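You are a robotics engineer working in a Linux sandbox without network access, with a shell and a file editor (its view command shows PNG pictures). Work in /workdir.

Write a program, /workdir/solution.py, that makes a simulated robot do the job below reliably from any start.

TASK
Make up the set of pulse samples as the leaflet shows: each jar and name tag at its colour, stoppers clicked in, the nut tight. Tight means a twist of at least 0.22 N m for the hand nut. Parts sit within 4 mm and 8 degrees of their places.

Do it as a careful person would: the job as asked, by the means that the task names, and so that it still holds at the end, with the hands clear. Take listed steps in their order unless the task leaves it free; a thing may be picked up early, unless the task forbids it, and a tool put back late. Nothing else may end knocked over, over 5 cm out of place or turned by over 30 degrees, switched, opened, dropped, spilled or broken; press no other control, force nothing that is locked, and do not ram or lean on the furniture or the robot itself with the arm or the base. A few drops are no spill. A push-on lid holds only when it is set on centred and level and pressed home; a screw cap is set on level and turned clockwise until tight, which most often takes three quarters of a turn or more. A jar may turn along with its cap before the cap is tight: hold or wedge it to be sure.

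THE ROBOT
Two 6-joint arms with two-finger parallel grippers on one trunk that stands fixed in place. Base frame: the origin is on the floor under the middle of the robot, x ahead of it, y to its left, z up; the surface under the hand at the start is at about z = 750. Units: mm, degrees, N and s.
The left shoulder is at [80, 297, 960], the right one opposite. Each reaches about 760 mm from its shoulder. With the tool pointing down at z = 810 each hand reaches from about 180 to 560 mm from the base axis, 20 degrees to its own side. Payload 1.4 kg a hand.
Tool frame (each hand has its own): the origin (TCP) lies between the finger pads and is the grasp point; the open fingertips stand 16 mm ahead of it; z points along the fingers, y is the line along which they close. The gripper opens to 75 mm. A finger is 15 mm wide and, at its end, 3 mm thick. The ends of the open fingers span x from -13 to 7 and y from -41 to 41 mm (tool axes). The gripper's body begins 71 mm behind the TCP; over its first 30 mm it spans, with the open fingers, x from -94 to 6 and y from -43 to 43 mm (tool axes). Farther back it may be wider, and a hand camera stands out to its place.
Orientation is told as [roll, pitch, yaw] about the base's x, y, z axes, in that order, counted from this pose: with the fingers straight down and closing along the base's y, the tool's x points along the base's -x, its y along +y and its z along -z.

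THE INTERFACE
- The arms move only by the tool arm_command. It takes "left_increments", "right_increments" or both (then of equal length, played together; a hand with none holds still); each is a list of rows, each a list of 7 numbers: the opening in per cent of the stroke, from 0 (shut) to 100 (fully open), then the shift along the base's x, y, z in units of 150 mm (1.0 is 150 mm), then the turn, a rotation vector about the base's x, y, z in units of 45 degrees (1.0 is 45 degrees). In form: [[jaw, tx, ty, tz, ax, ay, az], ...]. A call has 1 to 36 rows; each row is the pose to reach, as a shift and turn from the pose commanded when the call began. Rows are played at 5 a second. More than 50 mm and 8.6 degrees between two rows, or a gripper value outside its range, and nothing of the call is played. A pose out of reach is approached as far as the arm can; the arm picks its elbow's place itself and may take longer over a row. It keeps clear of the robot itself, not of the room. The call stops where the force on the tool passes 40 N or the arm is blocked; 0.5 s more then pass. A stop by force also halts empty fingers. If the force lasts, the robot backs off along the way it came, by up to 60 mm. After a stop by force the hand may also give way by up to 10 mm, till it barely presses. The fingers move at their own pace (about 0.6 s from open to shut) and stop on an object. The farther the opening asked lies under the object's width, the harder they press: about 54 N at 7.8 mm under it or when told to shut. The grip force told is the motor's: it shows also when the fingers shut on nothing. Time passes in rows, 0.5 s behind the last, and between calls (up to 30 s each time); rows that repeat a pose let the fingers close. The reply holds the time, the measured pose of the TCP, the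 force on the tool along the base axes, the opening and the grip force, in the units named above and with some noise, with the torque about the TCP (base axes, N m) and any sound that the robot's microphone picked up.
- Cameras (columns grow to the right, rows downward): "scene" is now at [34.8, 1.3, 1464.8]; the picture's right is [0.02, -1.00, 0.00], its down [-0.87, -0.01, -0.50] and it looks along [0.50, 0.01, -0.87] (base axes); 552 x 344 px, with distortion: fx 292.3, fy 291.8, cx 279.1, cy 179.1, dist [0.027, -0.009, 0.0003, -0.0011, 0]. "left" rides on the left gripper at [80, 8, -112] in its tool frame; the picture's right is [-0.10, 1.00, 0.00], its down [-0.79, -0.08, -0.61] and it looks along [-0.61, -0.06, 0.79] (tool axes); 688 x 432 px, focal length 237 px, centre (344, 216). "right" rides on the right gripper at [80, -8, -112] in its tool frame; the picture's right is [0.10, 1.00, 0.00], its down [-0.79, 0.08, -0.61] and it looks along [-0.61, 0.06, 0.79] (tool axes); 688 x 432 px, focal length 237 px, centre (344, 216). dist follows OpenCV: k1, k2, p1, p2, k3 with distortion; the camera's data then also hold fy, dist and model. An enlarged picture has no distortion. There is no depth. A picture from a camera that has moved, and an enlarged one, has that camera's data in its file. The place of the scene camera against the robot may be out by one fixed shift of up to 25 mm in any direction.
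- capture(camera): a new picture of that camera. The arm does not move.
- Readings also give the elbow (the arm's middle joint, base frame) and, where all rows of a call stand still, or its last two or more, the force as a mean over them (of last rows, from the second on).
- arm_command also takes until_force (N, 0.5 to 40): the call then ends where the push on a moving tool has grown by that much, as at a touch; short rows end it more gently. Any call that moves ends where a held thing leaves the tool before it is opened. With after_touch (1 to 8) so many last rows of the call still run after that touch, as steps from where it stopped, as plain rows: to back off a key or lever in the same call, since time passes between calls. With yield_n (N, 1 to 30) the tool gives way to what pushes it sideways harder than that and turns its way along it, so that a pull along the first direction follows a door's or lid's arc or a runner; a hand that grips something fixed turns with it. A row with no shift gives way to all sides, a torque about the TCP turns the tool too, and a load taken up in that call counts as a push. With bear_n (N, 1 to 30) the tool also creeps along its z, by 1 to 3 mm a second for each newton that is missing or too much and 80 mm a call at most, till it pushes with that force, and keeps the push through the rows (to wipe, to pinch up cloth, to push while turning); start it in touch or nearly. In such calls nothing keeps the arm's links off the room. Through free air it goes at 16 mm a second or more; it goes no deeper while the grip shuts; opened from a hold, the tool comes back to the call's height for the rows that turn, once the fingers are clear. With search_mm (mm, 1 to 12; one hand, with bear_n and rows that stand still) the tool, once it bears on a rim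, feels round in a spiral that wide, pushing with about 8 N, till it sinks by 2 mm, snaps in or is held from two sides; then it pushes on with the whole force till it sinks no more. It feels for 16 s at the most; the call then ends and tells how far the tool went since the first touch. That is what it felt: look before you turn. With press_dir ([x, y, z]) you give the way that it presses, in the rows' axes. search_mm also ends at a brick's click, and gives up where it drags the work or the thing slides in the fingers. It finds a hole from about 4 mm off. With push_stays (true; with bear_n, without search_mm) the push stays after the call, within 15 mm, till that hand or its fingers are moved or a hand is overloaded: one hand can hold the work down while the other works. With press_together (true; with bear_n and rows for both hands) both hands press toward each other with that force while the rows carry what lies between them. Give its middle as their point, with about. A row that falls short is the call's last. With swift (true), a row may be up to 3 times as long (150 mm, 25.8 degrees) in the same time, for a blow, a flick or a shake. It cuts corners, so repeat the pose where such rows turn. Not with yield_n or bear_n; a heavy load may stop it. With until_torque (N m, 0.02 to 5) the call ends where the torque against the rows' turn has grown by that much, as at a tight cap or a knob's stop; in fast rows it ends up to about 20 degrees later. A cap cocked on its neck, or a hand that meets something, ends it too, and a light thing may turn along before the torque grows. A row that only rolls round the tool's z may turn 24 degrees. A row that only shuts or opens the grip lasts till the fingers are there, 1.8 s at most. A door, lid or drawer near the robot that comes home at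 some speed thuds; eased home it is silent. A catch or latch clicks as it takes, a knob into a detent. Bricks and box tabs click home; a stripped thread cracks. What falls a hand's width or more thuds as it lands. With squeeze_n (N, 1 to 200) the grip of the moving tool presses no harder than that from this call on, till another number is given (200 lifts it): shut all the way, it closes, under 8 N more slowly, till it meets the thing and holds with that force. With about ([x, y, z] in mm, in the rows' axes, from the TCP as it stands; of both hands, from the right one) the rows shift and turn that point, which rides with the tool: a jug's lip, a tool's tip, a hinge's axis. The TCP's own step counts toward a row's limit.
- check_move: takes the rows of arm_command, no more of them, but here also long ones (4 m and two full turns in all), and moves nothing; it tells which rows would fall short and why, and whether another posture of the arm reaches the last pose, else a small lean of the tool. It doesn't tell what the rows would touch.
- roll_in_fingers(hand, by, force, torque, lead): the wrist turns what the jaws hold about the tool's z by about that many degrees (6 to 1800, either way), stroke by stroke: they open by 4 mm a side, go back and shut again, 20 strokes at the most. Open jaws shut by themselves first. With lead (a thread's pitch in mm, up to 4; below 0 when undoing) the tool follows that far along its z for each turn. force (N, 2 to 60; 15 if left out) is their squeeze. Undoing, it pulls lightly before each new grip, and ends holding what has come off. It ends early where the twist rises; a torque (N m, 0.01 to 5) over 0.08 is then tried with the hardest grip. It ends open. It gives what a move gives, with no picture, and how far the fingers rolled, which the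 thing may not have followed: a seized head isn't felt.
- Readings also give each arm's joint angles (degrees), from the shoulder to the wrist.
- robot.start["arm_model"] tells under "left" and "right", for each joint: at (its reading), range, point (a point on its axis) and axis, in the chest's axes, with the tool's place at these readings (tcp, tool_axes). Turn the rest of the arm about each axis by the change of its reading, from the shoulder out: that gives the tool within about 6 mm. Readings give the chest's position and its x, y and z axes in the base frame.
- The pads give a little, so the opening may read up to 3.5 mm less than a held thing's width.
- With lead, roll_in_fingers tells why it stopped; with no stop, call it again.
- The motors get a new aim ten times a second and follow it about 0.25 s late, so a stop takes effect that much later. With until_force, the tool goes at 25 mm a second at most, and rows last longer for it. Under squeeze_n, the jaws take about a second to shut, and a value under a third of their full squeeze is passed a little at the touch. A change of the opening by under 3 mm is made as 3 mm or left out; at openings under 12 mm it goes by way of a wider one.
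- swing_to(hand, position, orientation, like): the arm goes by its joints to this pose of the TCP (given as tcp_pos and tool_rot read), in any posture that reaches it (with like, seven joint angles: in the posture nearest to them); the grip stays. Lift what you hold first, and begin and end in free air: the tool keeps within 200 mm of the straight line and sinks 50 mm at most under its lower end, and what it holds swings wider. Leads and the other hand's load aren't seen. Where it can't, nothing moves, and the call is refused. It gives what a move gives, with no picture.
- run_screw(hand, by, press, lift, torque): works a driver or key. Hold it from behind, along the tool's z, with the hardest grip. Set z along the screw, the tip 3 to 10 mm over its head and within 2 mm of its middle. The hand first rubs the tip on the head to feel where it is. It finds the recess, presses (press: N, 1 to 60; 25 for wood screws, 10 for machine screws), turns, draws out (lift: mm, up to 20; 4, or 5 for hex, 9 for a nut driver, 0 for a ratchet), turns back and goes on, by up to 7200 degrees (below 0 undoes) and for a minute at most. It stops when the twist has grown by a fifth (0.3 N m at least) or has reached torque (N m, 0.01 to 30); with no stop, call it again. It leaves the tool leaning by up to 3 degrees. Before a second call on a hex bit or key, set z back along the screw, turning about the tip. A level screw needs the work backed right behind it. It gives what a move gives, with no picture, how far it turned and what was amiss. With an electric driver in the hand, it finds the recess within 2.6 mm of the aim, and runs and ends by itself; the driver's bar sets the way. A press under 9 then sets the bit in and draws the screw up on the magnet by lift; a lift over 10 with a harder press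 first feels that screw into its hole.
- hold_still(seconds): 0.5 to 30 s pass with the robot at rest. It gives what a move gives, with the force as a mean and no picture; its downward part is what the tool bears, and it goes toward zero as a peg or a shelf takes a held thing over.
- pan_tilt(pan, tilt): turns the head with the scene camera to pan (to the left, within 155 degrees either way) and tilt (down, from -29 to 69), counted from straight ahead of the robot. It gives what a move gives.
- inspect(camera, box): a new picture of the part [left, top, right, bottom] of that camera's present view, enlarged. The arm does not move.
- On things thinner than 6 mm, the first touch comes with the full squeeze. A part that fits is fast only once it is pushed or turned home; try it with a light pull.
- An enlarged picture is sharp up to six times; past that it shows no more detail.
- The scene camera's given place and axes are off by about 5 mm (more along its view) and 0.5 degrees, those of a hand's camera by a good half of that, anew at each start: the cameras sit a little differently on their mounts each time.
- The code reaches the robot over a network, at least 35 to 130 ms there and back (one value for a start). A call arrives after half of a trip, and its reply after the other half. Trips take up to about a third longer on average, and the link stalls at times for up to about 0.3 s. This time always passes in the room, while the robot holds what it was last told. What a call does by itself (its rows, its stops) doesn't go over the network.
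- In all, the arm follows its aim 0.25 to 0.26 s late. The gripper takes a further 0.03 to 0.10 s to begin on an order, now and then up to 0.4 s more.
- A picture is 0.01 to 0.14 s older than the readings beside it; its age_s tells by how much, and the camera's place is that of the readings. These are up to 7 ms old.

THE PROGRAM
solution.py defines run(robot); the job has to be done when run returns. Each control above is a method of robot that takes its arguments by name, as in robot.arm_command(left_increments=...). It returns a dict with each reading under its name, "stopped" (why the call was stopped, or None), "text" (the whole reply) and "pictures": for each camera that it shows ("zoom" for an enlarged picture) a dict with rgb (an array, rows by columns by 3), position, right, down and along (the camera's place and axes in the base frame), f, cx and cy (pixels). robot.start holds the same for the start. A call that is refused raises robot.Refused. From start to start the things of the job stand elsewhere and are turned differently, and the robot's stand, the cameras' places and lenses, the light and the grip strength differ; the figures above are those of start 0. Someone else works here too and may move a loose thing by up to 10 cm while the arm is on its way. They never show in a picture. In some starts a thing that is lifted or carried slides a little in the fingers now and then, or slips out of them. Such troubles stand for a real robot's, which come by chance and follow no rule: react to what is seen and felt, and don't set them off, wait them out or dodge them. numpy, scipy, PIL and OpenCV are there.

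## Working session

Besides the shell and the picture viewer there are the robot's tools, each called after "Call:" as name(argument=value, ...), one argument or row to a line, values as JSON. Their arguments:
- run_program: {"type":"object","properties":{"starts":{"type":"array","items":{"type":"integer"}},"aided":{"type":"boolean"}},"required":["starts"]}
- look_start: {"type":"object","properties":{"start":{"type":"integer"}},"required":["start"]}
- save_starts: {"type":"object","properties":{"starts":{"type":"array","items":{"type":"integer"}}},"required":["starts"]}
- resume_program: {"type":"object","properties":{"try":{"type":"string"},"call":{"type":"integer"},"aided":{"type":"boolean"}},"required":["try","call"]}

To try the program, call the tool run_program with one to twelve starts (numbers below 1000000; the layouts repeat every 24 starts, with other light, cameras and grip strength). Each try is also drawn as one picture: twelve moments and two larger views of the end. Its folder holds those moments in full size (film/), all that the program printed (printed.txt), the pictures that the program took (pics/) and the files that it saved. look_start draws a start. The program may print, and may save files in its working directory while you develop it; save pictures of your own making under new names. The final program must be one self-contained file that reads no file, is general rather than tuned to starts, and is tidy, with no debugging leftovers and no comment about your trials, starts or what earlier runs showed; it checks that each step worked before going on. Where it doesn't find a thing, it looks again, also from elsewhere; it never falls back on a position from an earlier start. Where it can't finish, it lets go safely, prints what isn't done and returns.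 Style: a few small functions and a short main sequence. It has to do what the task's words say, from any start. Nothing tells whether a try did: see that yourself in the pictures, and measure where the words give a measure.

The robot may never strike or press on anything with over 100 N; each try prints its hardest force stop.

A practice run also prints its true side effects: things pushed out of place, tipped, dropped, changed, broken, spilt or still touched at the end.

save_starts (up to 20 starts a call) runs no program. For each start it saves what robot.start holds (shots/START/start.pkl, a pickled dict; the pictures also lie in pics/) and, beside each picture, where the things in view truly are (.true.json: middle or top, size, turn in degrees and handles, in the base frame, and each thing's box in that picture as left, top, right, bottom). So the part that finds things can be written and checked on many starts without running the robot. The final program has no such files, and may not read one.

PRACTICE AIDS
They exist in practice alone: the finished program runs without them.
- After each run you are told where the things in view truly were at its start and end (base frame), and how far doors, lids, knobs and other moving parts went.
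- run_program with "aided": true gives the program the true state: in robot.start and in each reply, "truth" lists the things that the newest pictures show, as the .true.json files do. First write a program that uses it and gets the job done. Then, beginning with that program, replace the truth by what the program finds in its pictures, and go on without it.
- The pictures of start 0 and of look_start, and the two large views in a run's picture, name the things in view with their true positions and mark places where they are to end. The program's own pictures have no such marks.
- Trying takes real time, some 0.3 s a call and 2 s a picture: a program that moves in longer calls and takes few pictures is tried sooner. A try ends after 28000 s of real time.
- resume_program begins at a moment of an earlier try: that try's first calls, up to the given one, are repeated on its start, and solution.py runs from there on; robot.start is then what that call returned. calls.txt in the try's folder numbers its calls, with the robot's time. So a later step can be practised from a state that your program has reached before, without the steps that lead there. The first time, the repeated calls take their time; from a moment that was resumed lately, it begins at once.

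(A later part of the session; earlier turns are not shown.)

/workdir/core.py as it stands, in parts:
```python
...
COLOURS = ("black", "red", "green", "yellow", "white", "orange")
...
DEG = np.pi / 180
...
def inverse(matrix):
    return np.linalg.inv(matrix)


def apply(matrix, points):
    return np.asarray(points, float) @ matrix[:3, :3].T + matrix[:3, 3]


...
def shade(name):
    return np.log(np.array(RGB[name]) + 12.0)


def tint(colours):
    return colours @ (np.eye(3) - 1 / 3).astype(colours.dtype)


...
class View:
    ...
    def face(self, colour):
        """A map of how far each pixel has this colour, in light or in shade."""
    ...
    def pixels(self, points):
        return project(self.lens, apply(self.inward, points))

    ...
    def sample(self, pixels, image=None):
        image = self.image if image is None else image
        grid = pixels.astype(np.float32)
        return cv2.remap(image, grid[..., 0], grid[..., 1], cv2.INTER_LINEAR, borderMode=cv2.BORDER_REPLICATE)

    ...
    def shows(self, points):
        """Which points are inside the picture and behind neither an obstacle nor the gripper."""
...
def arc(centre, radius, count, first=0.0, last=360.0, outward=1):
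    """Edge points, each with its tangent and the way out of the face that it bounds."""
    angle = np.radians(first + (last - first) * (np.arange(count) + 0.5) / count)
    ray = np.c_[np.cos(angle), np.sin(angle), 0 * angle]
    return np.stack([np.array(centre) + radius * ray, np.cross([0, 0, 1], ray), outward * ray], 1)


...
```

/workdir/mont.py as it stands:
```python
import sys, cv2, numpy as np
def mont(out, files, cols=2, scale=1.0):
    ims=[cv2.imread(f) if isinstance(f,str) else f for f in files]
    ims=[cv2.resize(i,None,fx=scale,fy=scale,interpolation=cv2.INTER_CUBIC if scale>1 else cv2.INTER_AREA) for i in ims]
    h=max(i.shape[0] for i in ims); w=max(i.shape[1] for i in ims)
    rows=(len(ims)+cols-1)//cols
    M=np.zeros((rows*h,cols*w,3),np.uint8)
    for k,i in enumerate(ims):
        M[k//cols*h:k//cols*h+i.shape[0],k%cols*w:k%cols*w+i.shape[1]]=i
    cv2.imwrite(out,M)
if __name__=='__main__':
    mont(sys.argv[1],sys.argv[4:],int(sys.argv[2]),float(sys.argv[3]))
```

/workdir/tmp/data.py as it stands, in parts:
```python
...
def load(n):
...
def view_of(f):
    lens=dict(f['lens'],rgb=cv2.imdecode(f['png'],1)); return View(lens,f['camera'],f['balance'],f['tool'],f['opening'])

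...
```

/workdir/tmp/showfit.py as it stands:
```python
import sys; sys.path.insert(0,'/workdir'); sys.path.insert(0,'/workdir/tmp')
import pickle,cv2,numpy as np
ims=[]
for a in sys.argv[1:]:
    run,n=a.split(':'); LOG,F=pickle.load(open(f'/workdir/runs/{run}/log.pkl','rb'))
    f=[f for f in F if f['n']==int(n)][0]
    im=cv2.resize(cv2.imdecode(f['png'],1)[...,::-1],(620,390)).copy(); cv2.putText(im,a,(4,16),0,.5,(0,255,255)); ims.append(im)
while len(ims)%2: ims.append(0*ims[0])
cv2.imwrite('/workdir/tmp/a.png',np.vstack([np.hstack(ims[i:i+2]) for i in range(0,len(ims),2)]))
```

View /workdir/tmp/a.png

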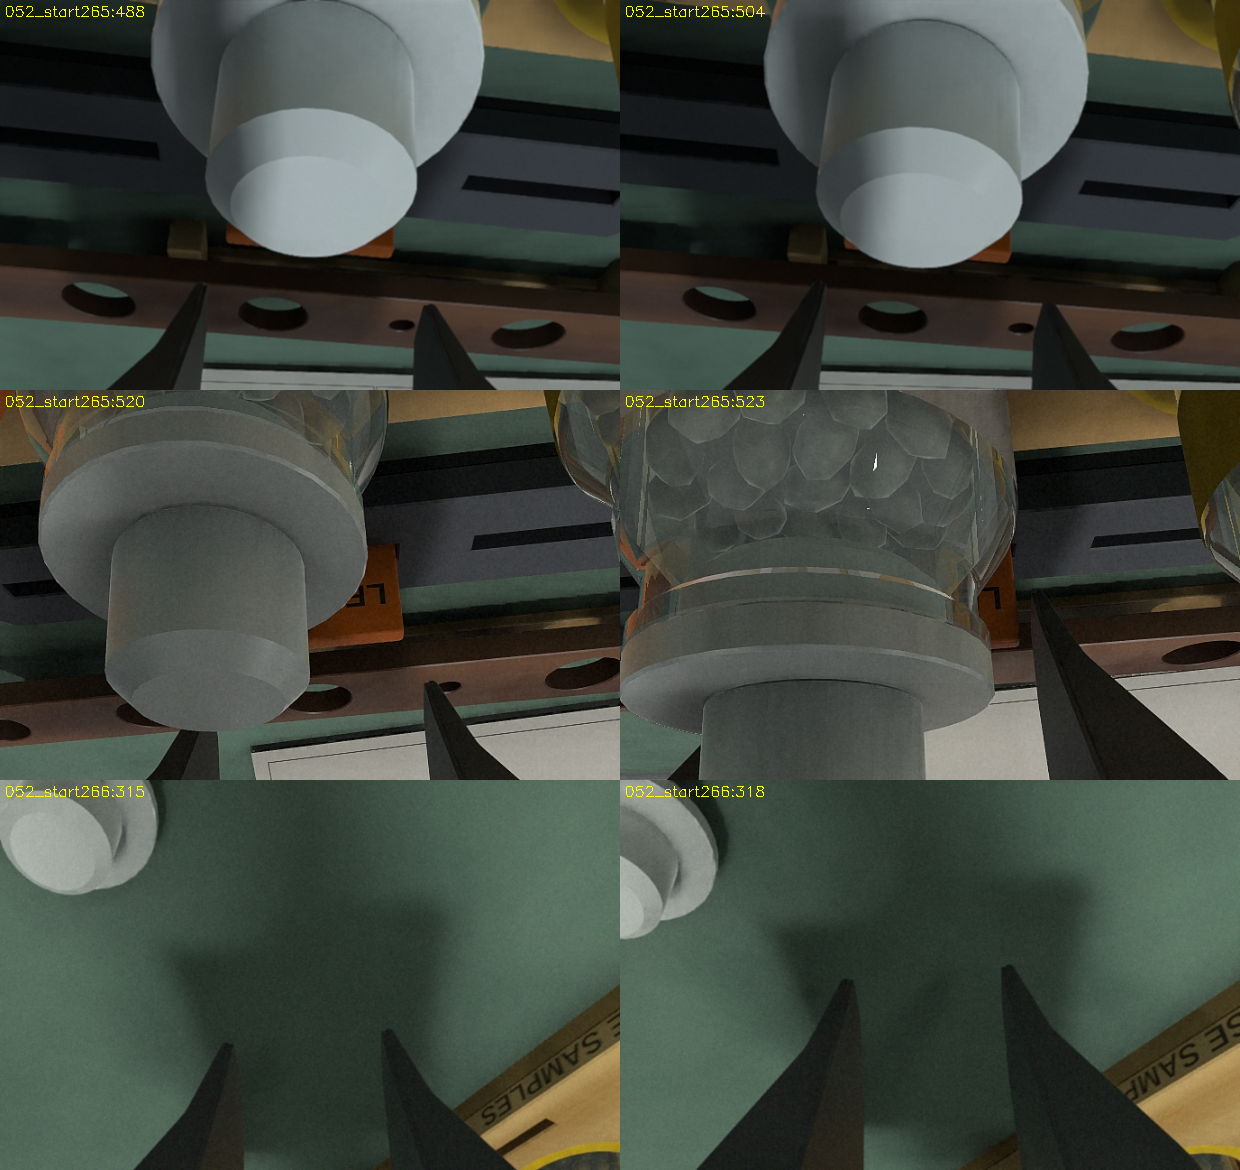

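```bash
cd /workdir; grep -H "see stopper" runs/03[0-9]*/log.txt runs/049*/log.txt runs/05*/log.txt | awk '{for(i=1;i<=NF;i++) if($i=="jar:"){ if($(i+1)<0.62) print $1,$2,$(i+1),$(i+2),$(i+3),$(i+4),$(i+5)}}' | head -40; grep -h "see stopper" runs/03[0-9]*/log.txt runs/049*/log.txt runs/05*/log.txt | wc -l
cat > tmp/band.py <<'E'
import sys; sys.path.insert(0,'/workdir'); sys.path.insert(0,'/workdir/tmp')
from data import *
rows=[]
for run in sorted(glob.glob('/workdir/runs/05[12]*')+glob.glob('/workdir/runs/049*')+glob.glob('/workdir/runs/03[34]*')):
    try: LOG,F=pickle.load(open(run+'/log.pkl','rb'))
    except Exception: continue
    for f in F:
        if f['cls']=='Jar' and not f['held'] and f['score']>0.55 and f['spread'][0]==8:
            v=view_of(f); w=f['where']; eye=apply(inverse(w),v.eye); t=np.arctan2(eye[1],eye[0])/DEG
            pts=apply(w,arc((0,0,37.4),22.5,15,t-45,t+45)[:,0]); ok=v.shows(pts)
            c=np.median(v.sample(v.pixels(pts)[None])[0],0)
            faces=[np.median(v.sample(v.pixels(pts)[None],v.face(k))) for k in COLOURS]
            rows.append((run.split('/')[-1],f['n'],f['colour'],c,ok.sum(),faces))
pickle.dump(rows,open('/workdir/tmp/band.pkl','wb')); print(len(rows))
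E
time python3 tmp/band.py
```

```text
runs/030_start108/log.txt: [189] 0.47 d[0.02 0.3 0.86] r[-0.05
runs/030_start108/log.txt: [208] 0.04 d[-0.68 -2.49 -0.94] r[
runs/052_start266/log.txt: [315] 0.46 d[-8.93 12.34 1. ]
runs/052_start266/log.txt: [318] 0.43 d[6.31 5.91 3.41] r[
runs/052_start279/log.txt: [374] 0.46 d[-0.89 -3.66 1.08] r[
548
678
real	1m11.031s
user	1m9.248s
sys	0m1.061s
```

```bash
cd /workdir; sed -n '/\[374\]/,+3p;/\[37[0-3]\]/p' runs/052_start279/log.txt; cat > tmp/band2.py <<'E'
import sys; sys.path.insert(0,'/workdir')
from core import *
import pickle
np.set_printoptions(precision=2,suppress=True,linewidth=200)
rows=pickle.load(open('/workdir/tmp/band.pkl','rb'))
for k in COLOURS:
    R=[r for r in rows if r[2]==k]; c=np.array([r[3] for r in R]); t=tint(c); l=c.mean(1)-shade('mat').mean()
    print(k,len(R),'tint',tint(shade(k)),'min',t.min(0),'max',t.max(0),'light',l.min().round(2),l.max().round(2))
    F=np.array([r[5] for r in R]); i=COLOURS.index(k)
    print('    own face pct',np.percentile(F[:,i],[0,1,5,50]),'others max',F.max(0))
    d=np.array([[np.linalg.norm(x-tint(shade(q))) for q in COLOURS] for x in t])
    print('    own dist pct',np.percentile(d[:,i],[50,95,99,100]),'others min',d.min(0))
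E
python3 tmp/band2.py
```

```text
   [374] see stopper of the black jar: 0.46 d[-0.89 -3.66  1.08] r[ 0.01  0.   -0.  ]
   at grip [ 0.63  2.02 -5.76]
   [379] held stopper of the black jar: 0.57 d[0.97 0.41 0.04] r[ 0.34 -0.03 -0.  ]
   [379] held stopper of the black jar: 0.79 d[2.4  0.35 0.13] r[ 0.44 -2.63  0.  ]
black 93 tint [-0.02 -0.    0.03] min [-0.05 -0.03 -0.04] max [0.06 0.03 0.06] light -1.83 -0.88
    own face pct [0.71 0.76 0.85 0.98] others max [1. 0. 0. 0. 0. 0.]
    own dist pct [0.02 0.08 0.09 0.1 ] others min [0.   0.74 0.48 1.1  0.   0.97]
red 92 tint [ 0.66 -0.3  -0.36] min [ 0.62 -0.35 -0.44] max [ 0.77 -0.27 -0.35] light -1.52 -0.59
    own face pct [0.98 0.99 0.99 1.  ] others max [0.   1.   0.   0.   0.   0.08]
    own dist pct [0.07 0.11 0.13 0.14] others min [0.79 0.01 1.09 0.87 0.75 0.51]
green 98 tint [-0.21  0.43 -0.21] min [-0.25  0.33 -0.25] max [-0.1   0.44 -0.18] light -1.34 -0.43
    own face pct [0.67 0.69 0.77 0.98] others max [0. 0. 1. 0. 0. 0.]
    own dist pct [0.03 0.13 0.14 0.14] others min [0.42 1.   0.01 0.96 0.4  0.99]
yellow 121 tint [ 0.56  0.38 -0.94] min [ 0.1   0.11 -1.  ] max [ 0.6   0.42 -0.21] light -1.1 -0.2
    own face pct [0.   0.   0.98 0.99] others max [0.97 0.   0.   1.   0.   0.28]
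    own dist pct [0.05 0.13 0.82 0.9 ] others min [0.29 0.55 0.45 0.01 0.24 0.3 ]
white 124 tint [ 0.01  0.01 -0.02] min [-0.02 -0.24 -0.31] max [0.55 0.05 0.01] light -1.63 0.48
    own face pct [0.  0.  0.  0.9] others max [0.89 0.99 0.   0.   1.   0.07]
    own dist pct [0.02 0.08 0.15 0.67] others min [0.03 0.13 0.46 0.88 0.   0.56]
orange 150 tint [ 0.7   0.06 -0.76] min [ 0.62 -0.01 -0.81] max [ 0.75  0.1  -0.63] light -1.17 -0.23
    own face pct [0.97 0.97 0.98 0.99] others max [0.   0.01 0.   0.39 0.   1.  ]
    own dist pct [0.05 0.1  0.11 0.16] others min [0.93 0.4  1.02 0.35 0.88 0.01]
```

```bash
cd /workdir; grep -B3 -A4 "\[189\] see\|\[208\] see" runs/030_start108/log.txt | grep -v trim| cut -c1-140; grep -B12 -A10 "\[374\] see" runs/052_start279/log.txt | cut -c1-140; python3 - <<'E'
import pickle,sys; sys.path.insert(0,'/workdir')
from core import *
rows=pickle.load(open('/workdir/tmp/band.pkl','rb'))
print([(r[0],r[1],r[2],r[4]) for r in rows if np.linalg.norm(tint(r[3])-tint(shade(r[2])))>0.18])
E
python3 tmp/showfit.py 030_start108:189 052_start279:374 052_start270:247 052_start269:164
```

```text
   rests [1.04 2.03 1.67]
CHECKPOINT 184 t=None
stopper of the orange jar right tilt 0 [ 208.74 -386.37  749.96] -> [ 455.86 -253.28  810.49]
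   [189] see stopper of the orange jar: 0.47 d[0.02 0.3  0.86] r[-0.05  0.01  0.  ]
FAILED the stopper of the orange jar is not where it was
SETBACK the stopper of the orange jar is not where it was
stopper of the orange jar right tilt 0 [ 208.74 -386.38  749.94] -> [ 455.73 -253.29  810.5 ]
   [205] see stopper of the orange jar: 0.62 d[-0.   -0.36  1.14] r[-0.02 -0.   -0.  ]
   [208] see stopper of the orange jar: 0.04 d[-0.68 -2.49 -0.94] r[ 0. -0. -0.]
   at grip [0.81 0.34 0.31]
   [212] held stopper of the orange jar: 0.71 d[-0.39 -0.24 -0.22] r[-0.04  0.03  0.  ]
   tray [ 0.55 -0.09 -0.05 -0.11 -0.12  0.07] 207
   [212] see orange jar: 0.67 d[-0.06 -0.88  0.  ] r[0.04 0.06 0.  ]
   at grip [ 1.21 -0.22  0.92]
   [360] held stopper of the black jar: 0.82 d[-0.08 -0.17  1.13] r[-0.03 -0.04 -0.  ]
   hover error [-1.45  1.74  2.06] [ 0.16 -0.39  0.34]
   lowered [ 1.65 -1.04 -2.61]
   [364] see stopper of the black jar: 0.86 d[ 0.74 -2.32 -0.38] r[-0.07 -0.01 -0.  ]
   rests [ 1.76 -1.68 -0.38]
stopper of the black jar left tilt 15 [ 331.76 -153.68  749.62] -> [467.41 323.26 810.49]
   [369] see stopper of the black jar: 0.86 d[0.47 3.06 2.28] r[-0.08 -0.03 -0.  ]
      trim 0 [2.49 1.54] 4.0 0.34
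      trim 1 [1.04 0.08] 5.2 0.27
      descend 4.0
      descend -4.9
   [374] see stopper of the black jar: 0.46 d[-0.89 -3.66  1.08] r[ 0.01  0.   -0.  ]
   at grip [ 0.63  2.02 -5.76]
   [379] held stopper of the black jar: 0.57 d[0.97 0.41 0.04] r[ 0.34 -0.03 -0.  ]
   [379] held stopper of the black jar: 0.79 d[2.4  0.35 0.13] r[ 0.44 -2.63  0.  ]
   tray [-0.14  0.44  0.    0.02 -0.13 -0.04] 171
   [379] see black jar: 0.74 d[-0.16  0.81  0.01] r[ 0.08  0.21 -0.  ]
   hover error [-1.04  0.98  2.87] [-0.5   1.96 -0.16]
      trim 0 [-3.08  0.65] 5.0 -0.16
      trim 1 [-0.1   0.65] 5.1 0.22
      trim 2 [-0.31  0.55] 5.1 0.14
      trim 3 [-0.04  0.43] 5.3 0.07
[('033_start145', 170, 'yellow', np.int64(15)), ('034_start168', 179, 'yellow', np.int64(15)), ('052_start265', 186, 'yellow', np.int64(15)), ('052_start269', 194, 'white', np.int64(15))]
```

View /workdir/tmp/a.png

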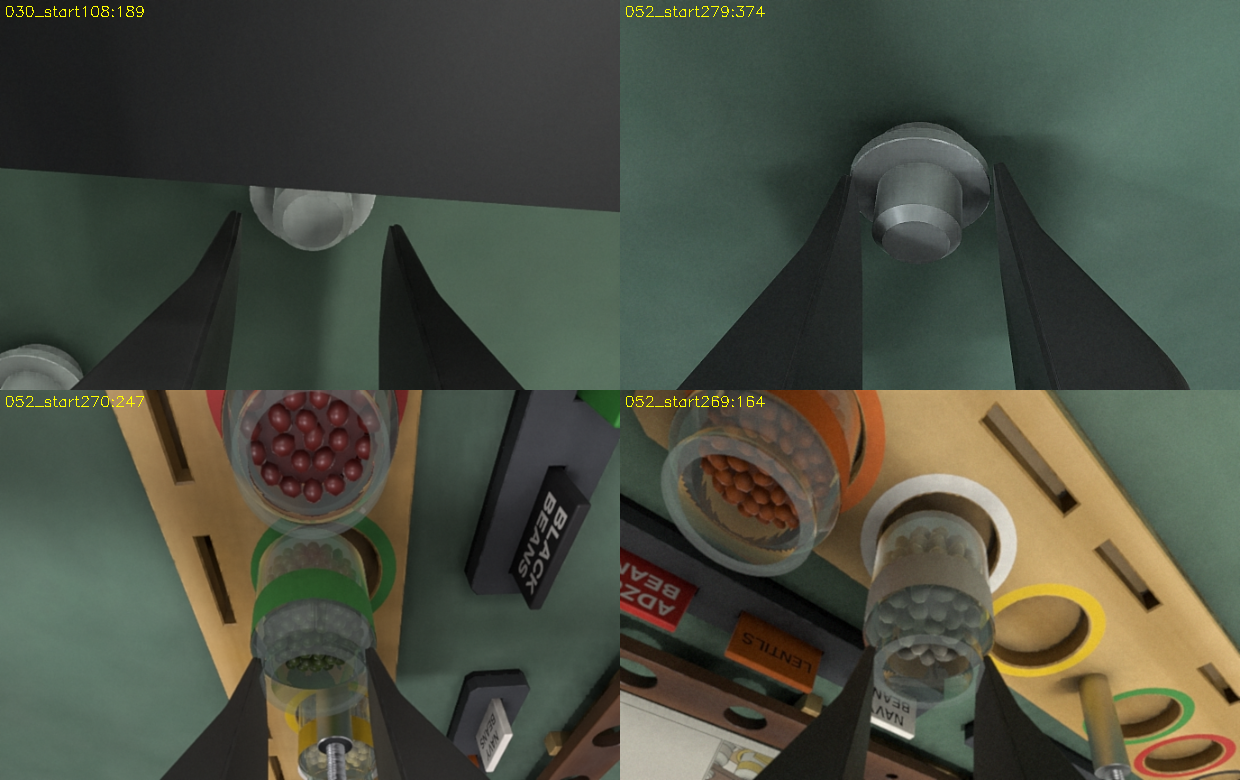

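```bash
cd /workdir; python3 tmp/showfit.py 033_start145:170 034_start168:179 052_start265:186 052_start269:194
```

```text
(no output)
```

View /workdir/tmp/a.png

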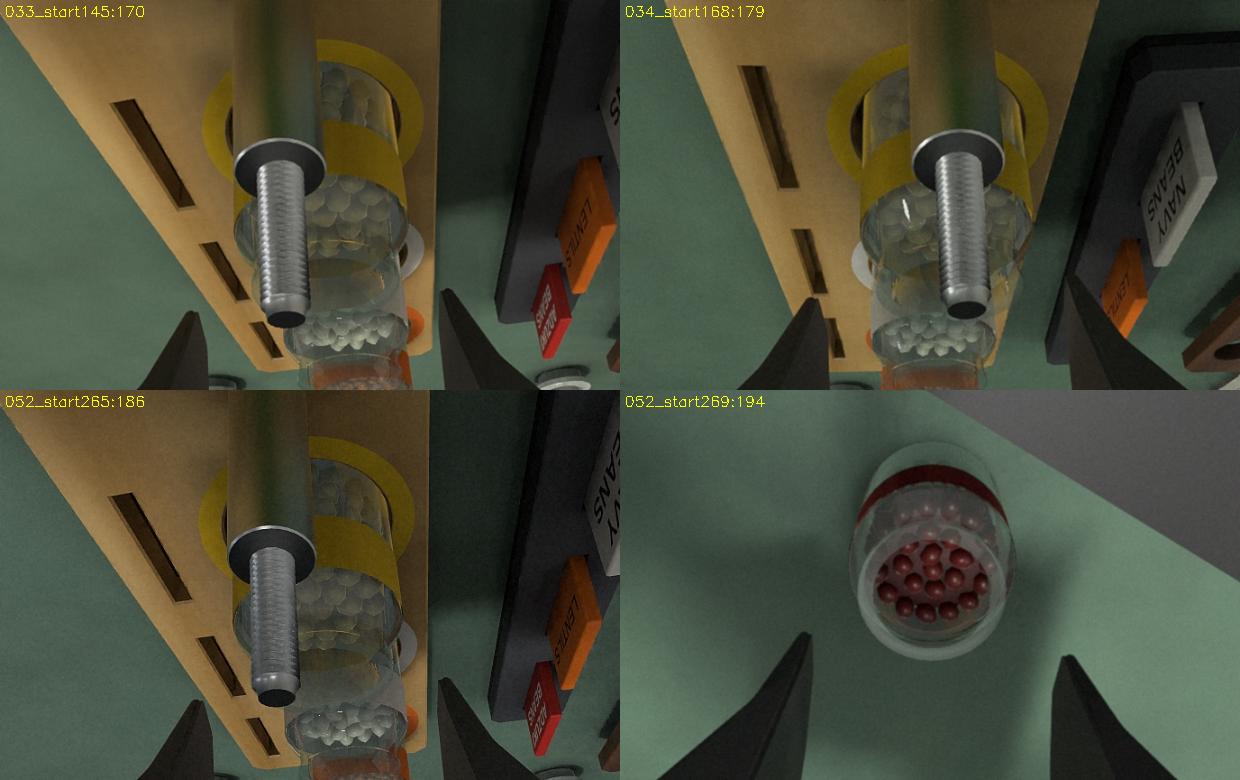

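```bash
cd /workdir; ls; wc -l src/*.py; cat src/g_carry.py
```

```text
__pycache__
build.sh
core.py
dev.py
final.py
kin.py
mont.py
pics
runs
shots
solution.py
src
start0
summ.py
tiles.py
tmp
vis.py
  121 src/a_base.py
  338 src/b_vision.py
  185 src/b_z_parts.py
  323 src/c_arm.py
  111 src/d_scene.py
   95 src/e_bench.py
  100 src/f_plan.py
  230 src/g_carry.py
   67 src/h_nut.py
   73 src/i_main.py
 1643 total
# ---------------------------------------------------------------- carrying

def travel(bench, arm, goal, opening=0.0):
    """Takes the tool up, across and down to a pose, no higher than the things under its way call for."""
    for other in bench.arms:
        if other is not arm:
            other.park()
    if arm.parked:
        with suppress(bench.robot.Refused):
            arm.fly(arm.nearest(raised(goal, 950 - goal[2, 3]), 55))
    points, solids, start = gripper_points(max(opening, arm.width))[::2], bench.solids(), arm.tool()
    if arm.part:
        points, solids = np.r_[points, apply(arm.held, arm.part.underside())], bench.solids(arm.part)
    step, level = gap(start, goal) * [1, 1, 0, 1, 1, 1], min(start[2, 3], goal[2, 3])
    for share in np.linspace(0, 1, int(np.linalg.norm(step[:2]) / 15 + np.linalg.norm(step[3:]) / 0.15) + 2):
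        spots = apply(moved(start, share * step), points)
        tops = np.where(distances(solids, spots * [1, 1, 0]) < 14, solids[:, -1], TABLE)
        level = max(level, start[2, 3] + (np.where(tops > 900, TABLE, tops).max(1) - spots[:, 2]).max() + 26)
    ways = [arm.nearest(raised(end, level - end[2, 3])) for end in (start, goal) if level > end[2, 3] + 2]
    arm.jaw = arm.jaw if arm.part else min(opening / 0.75, 100)
    arm.move(*ways, goal)


def close_up(bench, arm, point, zoom, *subjects):
    """An enlarged picture from a hand camera, which knows what may stand before these parts."""
    view = arm.look(point, zoom)
    view.mind(bench.solids(*subjects), point)
    return view


def sight(bench, arm, part, where, reach):
    """Where the hand camera sees a standing part, within reach of where it is thought to be."""
    view = close_up(bench, arm, apply(where, (0, 0, part.height / 2)), part.zoom, part)
    seen, share = part.spot(view, where, reach)
    if share < part.plain:
        raise Trouble(f"the {part.name} is not where it was")
    return seen


def check_hold(arm, view):
    """Measures the held part's pose in the tool's frame anew, allowing for a slide between the fingers."""
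    part, guess, pads = arm.part, view.tool @ arm.held, view.tool @ at(z=PAD)
    yaw, seen, share = 0.01 if part.round else 3, guess, 0.0
    if part.steady:
        seen, share = part.locate(view, guess, (0.5, 0.5, 0.5, 0.4, 0.1, yaw), guess[None], held=True)
        ray = (guess[:3, 3] - view.eye) / np.linalg.norm(guess[:3, 3] - view.eye)
        seen[:3, 3] -= ray * (ray @ gap(guess, seen)[:3])
    if share < 0.7:
        poses = around(pads, span(12, 2), (0,), span(12, 2), [(0, turn * DEG, 0) for turn in span(15, 3)])
        slid, more = part.locate(view, guess, (3, 1, 3, 1, 3, yaw), poses @ inverse(pads) @ guess, held=True)
        if more > share + 0.1:
            seen, share = slid, more
    if share < 0.45 or arm.width < part.width - 6:
        raise Trouble(f"the {part.name} is not in the hand")
    arm.held = inverse(view.tool) @ seen


def close_in(arm, goal, over):
    """Lines the tool up at a height over a pose and takes it down there."""
    above = withdrawn(goal, over)
    for _ in range(3):
        if np.linalg.norm(gap(arm.tool(), above)[:2]) > 3:
            arm.move(above, pace=10, hold=2)
            DEBUG("   above", gap(above, arm.tool())[:3])
    arm.move(withdrawn(goal, 1.5), pace=8)
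    arm.trim(goal, 2)


def take_hold(bench, arm, part, grip, start):
    """Lowers the open fingers round a part and shuts them; returns where the part was seen."""
    over = part.height + 12 - apply(grip, (6, 0, 16))[2]
    travel(bench, arm, withdrawn(start @ grip, over), part.width + 2 * part.play)
    try:
        start = part.pose = sight(bench, arm, part, start, 12)
    except Trouble:
        bench.missed.append(start[:2, 3])
        raise
    for _ in range(3):
        close_in(arm, start @ grip, over - 4)
        arm.descend(start @ grip, part.leeway)
        with suppress(Trouble):  # at this range the part may be hidden
            seen = sight(bench, arm, part, start, 6)
            if np.linalg.norm(gap(start, seen)[:2]) < 7:
                start = part.pose = seen
        arm.descend(start @ grip, part.leeway + 0.7)
        DEBUG("   at grip", gap(start @ grip, arm.tool())[:3])
        if np.linalg.norm(gap(start @ grip, arm.tool())[:2]) < 5 and arm.over(start @ grip) < part.leeway + 2:
            shut(arm, part)
            return start
        arm.move(withdrawn(arm.tool(), over - arm.over(start @ grip)), pace=8, hold=2)
    raise Trouble(f"the fingers do not get down round the {part.name}")


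def shut(arm, part):
    arm.open_to(0)
    if not -5 < arm.width - part.width < 3.5:
        raise Trouble(f"the fingers have not got the {part.name} (opening {arm.width} mm)")


def pick(bench, arm, part, grip, start):
    """Takes hold of a part and lifts it clear."""
    start = take_hold(bench, arm, part, grip, start)
    arm.part, arm.held = part, inverse(arm.tool()) @ start
    arm.held[1, 3] -= apply(arm.held, apply(grip, (0, 0, PAD)))[1]
    arm.move(raised(arm.tool(), 22), pace=7, hold=0)
    if part is bench.bar:
        before = arm.held
        check_hold(arm, arm.look())
        if np.linalg.norm(gap(before, arm.held)[3:]) > 3.5 * DEG:
            raise Trouble("the bar tips in the fingers")


def take_aim(bench, arm, goal):
    """Looks at the held part and at its place in one picture, and returns where that place is seen."""
    part = arm.part
    jar = bench.jars[bench.stoppers.index(part)] if part in bench.stoppers else None
    middle = apply(arm.tool() @ arm.held, np.array([0, 0, -5]) - np.array(part.stand_off) / 2)
    view = close_up(bench, arm, middle, part.aim_zoom, part, jar)
    check_hold(arm, view)
    if not bench.on_tray(goal):
        return goal
    tray, _, count = fit(view, TRAY, bench.tray, (3, 3, 1, 0.15, 0.15, 0.5), (12, 8, 5, 3, 2))
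    DEBUG("   tray", gap(bench.tray, tray) / np.repeat([1, DEG], 3), count)
    if count < 20:
        raise Trouble("the tray is not where it was")
    goal = tray @ inverse(bench.tray) @ goal
    if jar:
        guess = raised(goal, -53)
        seen, share = jar.locate(view, guess, (2, 2, 0.02, 0.1, 0.1, 0.01), around(guess, span(2, 1), span(2, 1)))
        if share > 0.45:
            goal = at(*gap(guess, seen)[:3]) @ goal
    return goal


def hover(arm, mouth):
    """The tool's pose from which the shoulder alone takes the held part down to a pose."""
    joints = arm.solve(mouth @ inverse(arm.held))[0]
    return arm.tool(joints - 8 * arm.dip(joints)[0])


def enter(arm, mouth):
    """Lines the held part up with the mouth of its place and lowers it, rocking it on the rim; True if it went in."""
    arm.trim(mouth, 0.6, angle=3 if arm.part.round else 0.5)
    depth = max(3, arm.part.entry / 6)
    arm.sink(arm.over(mouth) + 2 * depth)
    DEBUG('   sunk', gap(mouth, arm.tool() @ arm.held)[:3], arm.miss(mouth)[:2])
    command = arm.aim + (arm.bearing(arm.joints, 2) - arm.bearing(arm.joints)) * arm.WRIST
    heights = [np.inf] * 3
    while -depth < arm.over(mouth) < max(heights[-3:]) - 1 and len(heights) < 9:
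        heights.append(arm.over(mouth))
        arm.rock(command, 3.5, 24)
        DEBUG('   rocked', gap(mouth, arm.tool() @ arm.held)[:3], arm.miss(mouth)[:2])
        command = command + arm.nudge(arm.miss(mouth)) + arm.dip(arm.joints)[0]
    return arm.over(mouth) < -depth


def seat(arm, goal, within):
    """Lowers the held part onto its seat, rocking it where it sticks; True if it got there."""
    for depth in (3, 6, 9):
        path = arm.route([raised(goal, -depth) @ inverse(arm.held)], 4)
        arm.follow(path, free=False)
        DEBUG('   lowered', gap(goal, arm.tool() @ arm.held)[:3])
        if arm.over(goal) > within:
            arm.rock(np.where(arm.WRIST, arm.bearing(path[-1]), arm.aim), 2.5, 14)
            DEBUG('   rocked', gap(goal, arm.tool() @ arm.held)[:3])
        if arm.over(goal) < within:
            return True
    return False


def click(arm):
    """Presses the held stopper harder and harder; True once it is heard to snap in."""
    for force in (14, 20, 26, 32):
        if "snap" not in arm.heard:
            arm.press(force)
            DEBUG('   pressed', force, arm.heard, arm.tool()[:3, 3])
    return "snap" in arm.heard


def let_go(arm, part):
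    """Opens the fingers round a part and lifts them clear of it."""
    arm.part, arm.held = None, np.eye(4)
    arm.open_to(part.width + 2 * part.play)
    arm.move(arm.nearest(withdrawn(arm.tool(), part.height + 12 - part.waist)), pace=9, hold=2)


def put(bench, arm, goal):
    """Carries the held part to a pose and works it into its seat there; returns where that seat is seen."""
    part = arm.part
    entry, stand_off = (part.entry, part.stand_off) if part in bench.tags or bench.on_tray(goal) else (0, (0, 0, 0))
    travel(bench, arm, hover(arm, raised(goal, entry) @ at(*stand_off)))
    for ahead, aside in ((0, 0), (0, 0), (-1.5, 0), (1.5, 0), (-3, 0), (0, 2), (0, -2)):
        aim = take_aim(bench, arm, goal)
        mouth = at(*apply(at(yaw=arm.heading(aim[:3, 3])), (ahead - part.creep, aside, entry))) @ aim
        error = gap(arm.tool(), hover(arm, mouth))
        DEBUG('   hover error', error[:3], error[3:] / DEG)
        if np.linalg.norm(error[:3]) > 6 or np.linalg.norm(error[3:5]) > 2.5 * DEG:
            arm.move(hover(arm, mouth), pace=8)
        seated = (not entry or enter(arm, mouth)) and seat(arm, aim, part.slack)
        if seated and (not (isinstance(part, Stopper) and entry) or click(arm)) or "snap" in arm.heard:
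            return aim
        arm.move(raised(arm.tool(), 4 - arm.over(mouth)), hover(arm, raised(aim, entry) @ at(*stand_off)), pace=6)
    raise Trouble(f"the {part.name} does not go in")


def carry(bench, part, arm, grip, start, goal):
    """Takes a part to a pose and checks that it stands there; where that fails, the part is put back."""
    DEBUG(part.name, arm.name, 'tilt', round(np.degrees(np.arccos(-grip[2, 2]))), start[:3, 3], '->', goal[:3, 3])
    arm.heard, part.handled = "", True
    try:
        pick(bench, arm, part, grip, start)
        part.pose = put(bench, arm, goal)
    except bench.setbacks as trouble:
        DEBUG("FAILED", trouble)
        arm.failures.append((goal if arm.part else start) @ grip)
        if arm.part and arm.width > part.width - 6 and "snap" not in arm.heard:
            put(bench, arm, part.pose)
        raise
    finally:
        part.done = "snap" in arm.heard
        let_go(arm, part)
    if isinstance(part, FallenJar) and goal[2, 2] < 0.5:
        part, upright = part.jar, part.pose @ part.lie
        part.fallen, part.pose = None, at(*upright[:3, 3], arm.heading(upright[:3, 3]))
    if not part.done:
        part.pose = seen = sight(bench, arm, part, part.pose, 4 if bench.on_tray(goal) else 10)
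        DEBUG("   rests", gap(bench.tray @ part.home if bench.on_tray(goal) else goal, seen)[:3])
        part.done = np.linalg.norm(gap(bench.tray @ part.home, seen)[:3]) < 7
```

```bash
cd /workdir; cat src/e_bench.py src/d_scene.py
```

```text
# ---------------------------------------------------------------- the bench

class Bench:
    """The robot and all that it knows about the things before it."""

    def __init__(self, robot):
        self.robot, self.head = robot, Head(robot)
        # What is worth another try: a failed step, a refused call, or a picture with nothing in it to fit.
        self.setbacks = (Trouble, robot.Refused, ValueError, IndexError, cv2.error)
        self.arms = [Arm(robot, "left"), Arm(robot, "right")]
        self.jars = [Jar(f"{c} jar", c, at(0, y, POCKET_FLOOR)) for c, y in POCKET_Y.items()]
        self.stoppers = [Stopper(f"stopper of the {jar.name}", "white", raised(jar.home, 53)) for jar in self.jars]
        self.tags = [Tag(f"{c} name tag", c, at(SLOT_X, y, SLOT_FLOOR)) for c, y in POCKET_Y.items()]
        self.bar, self.nut = Bar("keeper bar", "brown", at(z=BAR_TOP - 10)), Nut("hand nut", "black", at(z=BAR_TOP + 8))
        self.parts = [*self.jars, *self.stoppers, *self.tags, self.bar, self.nut]
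        self.tray, self.table, self.leaflet, self.stands, self.missed = None, None, [], {}, []

    def solids(self, *without):
        """All obstacles but the table and these parts."""
        result = [solid(self.tray @ at(x=-13), 48, 222, 0, 0), solid(self.tray, 0, 0, 8, 54),
                  solid(self.tray, 0, 0, 4, 82), solid(at(), 182, 435, 0, 875),
                  *(solid(at(*arm.points[0]), 0, 0, 60, 200) for arm in self.arms), *self.leaflet]
        for part in self.parts:
            result += self.stands.get(part, [])
            part = part.fallen or part
            if part.pose is not None and part not in without:
                result += part.solids(part.pose)
        return np.array(result)

    def on_tray(self, where):
        x, y, _ = apply(inverse(self.tray), where[:3, 3])
        return -61 < x < 35 and abs(y) < 222

    def free(self, margin):
        """Which cells of the table's grid are in reach and have this much room round them, over the tags' holders."""
        grid = table_grid(TRAY_TOP - 1, 4.0)
        room = distances(self.solids(), grid.reshape(-1, 3)).min(1).reshape(grid.shape[:2])
        rays = np.array([grid[..., :2] - arm.points[0, :2] for arm in self.arms])
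        lengths = np.linalg.norm(rays, axis=-1)
        ahead = (lengths < REACH) & (rays[..., 0] > 0.42 * lengths)  # farther to the side stands the parked arm
        return self.table & (room > margin) & ahead.any(0)

    def survey(self):
        """Clears the scene camera's view and finds the tray and the parts."""
        for arm in self.arms:
            arm.park()
        seen = self.head.find_tray(self.tray)
        if seen is None:
            raise Trouble("the tray is not to be seen")
        before, self.tray = self.tray, self.head.align(seen) if self.tray is None else seen
        wide = self.head.look()
        if before is None:
            self.table, self.leaflet = table_top(wide), leaflet(wide, self.tray)
        views = [self.head.look(np.array([x, y, TABLE]), 2.6) for x in (320, 600) for y in (430, 0, -430)]
        for part in self.parts:
            last, part.pose, part.fallen = part.pose, self.tray @ part.home if part.done else None, None
            guess = None if part.done or last is None else self.tray @ inverse(before) @ last
            if guess is not None and self.on_tray(guess):
                where, score = part.find(clearest(views, guess[:3, 3]), guess, 6)
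                part.pose = where if score > part.clear else None
        self.search([wide], views)

    def look_around(self):
        """Looks for lost parts from other sides, with the hand cameras."""
        for arm in self.arms:
            views = []
            for x, y, heading in ((330, 480, 10), (420, 300, -10), (360, 100, -25)):
                arm.fly(pointing((x, y * arm.side, 980), heading * DEG * arm.side, -10 * DEG))
                views.append(arm.look())
            arm.park()
            self.search(views, views)

    def lost(self):
        return [part for part in self.parts if part.pose is None and not part.fallen]

    def search(self, wide_views, views):
        """Searches the whole table in these views for the parts whose place is not known."""
        for part in sorted(self.lost(), key=lambda p: (p.rank, p.colour in ("black", "white"), p.colour)):
            if part is self.bar:
                guesses = [lengthwise(patch, TABLE + part.foot) for wide in wide_views
                           for patch in patches(wide, wide.face("brown") > 0.4, TABLE + 22)]
                found = [part.find(clearest(views, guess[:3, 3]), guess, 14) for guess in guesses]
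                where, score = max([(None, 0.0), *found], key=lambda entry: entry[1])
            else:
                where, score = hunt(views, part, self.free(part.room), self.missed)
            DEBUG('   search', part.name, round(score, 2), None if where is None else where[:3, 3])
            if part in self.jars and score < (0.5 if part.handled else part.clear):
                fallen = FallenJar(part)
                fallen.pose, more = hunt(views, fallen, self.free(fallen.room), self.missed)
                DEBUG('   search', fallen.name, round(more, 2), None if fallen.pose is None else (fallen.pose[:3, 3], yaw_of(fallen.pose) / DEG))
                part.fallen = fallen if more > max(score + 0.1, fallen.clear) else None
            if score > part.clear and not part.fallen:
                part.pose, self.stands[part] = where, part.stand(where)


# ---------------------------------------------------------------- the scene camera

def table_grid(height, step):
    """Points of a level grid over the whole work area."""
    xs, ys = np.arange(190, 830, step), np.arange(-720, 760, step)
    return np.stack(np.broadcast_arrays(xs[:, None], ys[None], float(height)), -1)


def patches(view, mask, height):
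    """The patches of a mask, laid onto a level plane; each is a list of points, the largest comes first."""
    grid = table_grid(height, 2.0)
    laid = (view.sample(view.pixels(grid), mask.astype(np.float32)) > 0.5) & view.shows(grid)
    laid = cv2.morphologyEx(laid.astype(np.uint8), cv2.MORPH_CLOSE, np.ones((3, 3)))
    rims = sorted(cv2.findContours(laid, cv2.RETR_EXTERNAL, cv2.CHAIN_APPROX_NONE)[0], key=cv2.contourArea)
    return [grid[cv2.drawContours(0 * laid, [rim], 0, 1, -1) > 0][:, :2] for rim in rims[:-4:-1] if len(rim) > 60]


def lengthwise(patch, height):
    """The pose in the middle of a long patch, with y along it."""
    across = np.linalg.eigh(np.cov(patch.T))[1][:, 0]
    return at(*patch.mean(0), height, np.arctan2(across[1] * np.sign(across[0]), abs(across[0])))


def clearest(views, point):
    """The view that has this point nearest to its middle."""
    return min(views, key=lambda view: np.abs(2 * view.pixels(point) / view.image.shape[1::-1] - 1).max())


def hunt(views, part, free, missed):
    """The best place for a part on the free cells of the table's grid, and its score.

    A place at which a hand has looked in vain is taken only for want of another.
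    """
    grid = table_grid(TABLE + part.foot + 0.7 * part.height, 4.0)
    share = np.max([view.sample(view.pixels(grid), view.face(part.colour)) * view.shows(grid) for view in views], 0)
    share = cv2.GaussianBlur(share * free, (0, 0), 2.0)
    found = [(None, 0.0)]
    for point in grid[(share > 0.2) & (share == cv2.dilate(share, np.ones((9, 9))))]:
        where, score = part.find(clearest(views, point), at(*point[:2], TABLE + part.foot), 28)
        cell = np.clip(np.round((where[:2, 3] - grid[0, 0, :2]) / 4).astype(int), 0, np.array(free.shape) - 1)
        trust = 0.1 ** sum(np.linalg.norm(where[:2, 3] - place) < 25 for place in missed)
        found.append((where, min(score, part.clear + (score - part.clear) * trust) * free[tuple(cell)]))
    return max(found, key=lambda entry: entry[1])


def table_top(view):
    """Which cells of the table's grid lie on the mat."""
    grid = table_grid(TABLE, 4.0)
    mat = np.linalg.norm(tint(view.image) - tint(shade("mat")), axis=-1) < 0.06
    hull = cv2.convexHull(((patches(view, mat, TABLE)[0] - grid[0, 0, :2])[:, ::-1] / 4).astype(np.int32))
    return cv2.erode(cv2.fillConvexPoly(np.zeros(grid.shape[:2], np.uint8), hull, 1), np.ones((5, 5))) > 0


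def leaflet(view, tray):
    """The leaflet as an obstacle: a wall over the front edge of the white patch behind the tray."""
    paper = (view.face("white") > 0.3) & (view.image.mean(-1) > shade("mat").mean() + 0.15)
    for patch in patches(view, paper, TABLE):
        if len(patch) > 2000 and abs(patch[:, 1].mean() - tray[1, 3]) < 350 and patch[:, 0].mean() > tray[0, 3]:
            hull = cv2.convexHull(patch.astype(np.float32))[:, 0]
            edges = np.stack([hull, np.roll(hull, 1, 0)], 1)
            front = max(edges, key=lambda e: abs(e[0, 1] - e[1, 1]) * (e[:, 0].mean() < patch[:, 0].mean()))
            wall = lengthwise(np.linspace(*front, 3), TABLE)
            places = apply(inverse(wall), np.c_[patch, 0 * patch[:, 0]])
            sides = np.percentile(places[places[:, 0] < 25, 1], [0, 100])
            return [solid(wall @ at(100, sides.mean()), 100, np.ptp(sides) / 2, 0, 330)]
    return []


class Head:
    """The scene camera, with the error of its given pose as far as the tray reveals it."""

    def __init__(self, robot):
        self.robot = robot
        self.shift, self.twist, self.balance = np.eye(4), np.eye(4), 0.0
        self.camera = camera_pose(robot.start["pictures"]["scene"])

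    def look(self, point=None, zoom=1.0):
        if point is None:
            picture = self.robot.capture(camera="scene")["pictures"]["scene"]
            self.balance = balance_of(picture)
        else:
            picture = enlarge(self.robot, "scene", apply(inverse(self.camera), point), zoom)
        self.camera = self.shift @ camera_pose(picture) @ self.twist
        return View(picture, self.camera, self.balance)

    def find_tray(self, last):
        """The tray's pose, from the long wood-coloured patch and then from its rings and slots."""
        view = self.look()
        wood = patches(view, tint(view.image) @ np.float32([1, 0, -1]) > 0.45, TRAY_TOP)
        guesses = [lengthwise(patch, TRAY_TOP) @ at(16, -8) for patch in wood]
        for guess in guesses if last is None else [last, *guesses]:
            view = self.look(guess[:3, 3], 2.6)
            if last is None:
                guess, spread = swivel(view, TRAY, guess, 3), (30, 30, 20, 0.4, 0.4, 5)
            else:
                guess, spread = shuffle(view, TRAY, guess), (10, 10, 0.1, 0.01, 0.01, 3)
            seen, share, _ = fit(view, TRAY, guess, spread, (6, 4, 3, 2, 2))
            if share > (0.45 if last is None else 0.25):
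                return seen
        return None

    def align(self, seen):
        """Takes the tray as level and at its true height, which corrects the camera; returns its pose."""
        tray = at(*seen[:2, 3], TRAY_TOP, yaw_of(seen))
        given = inverse(self.shift) @ self.camera @ inverse(self.twist)
        self.camera = tray @ inverse(seen) @ self.camera
        self.shift = pose(self.camera[:3, 3] - given[:3, 3])
        self.twist = inverse(self.shift @ given) @ self.camera
        return tray
```

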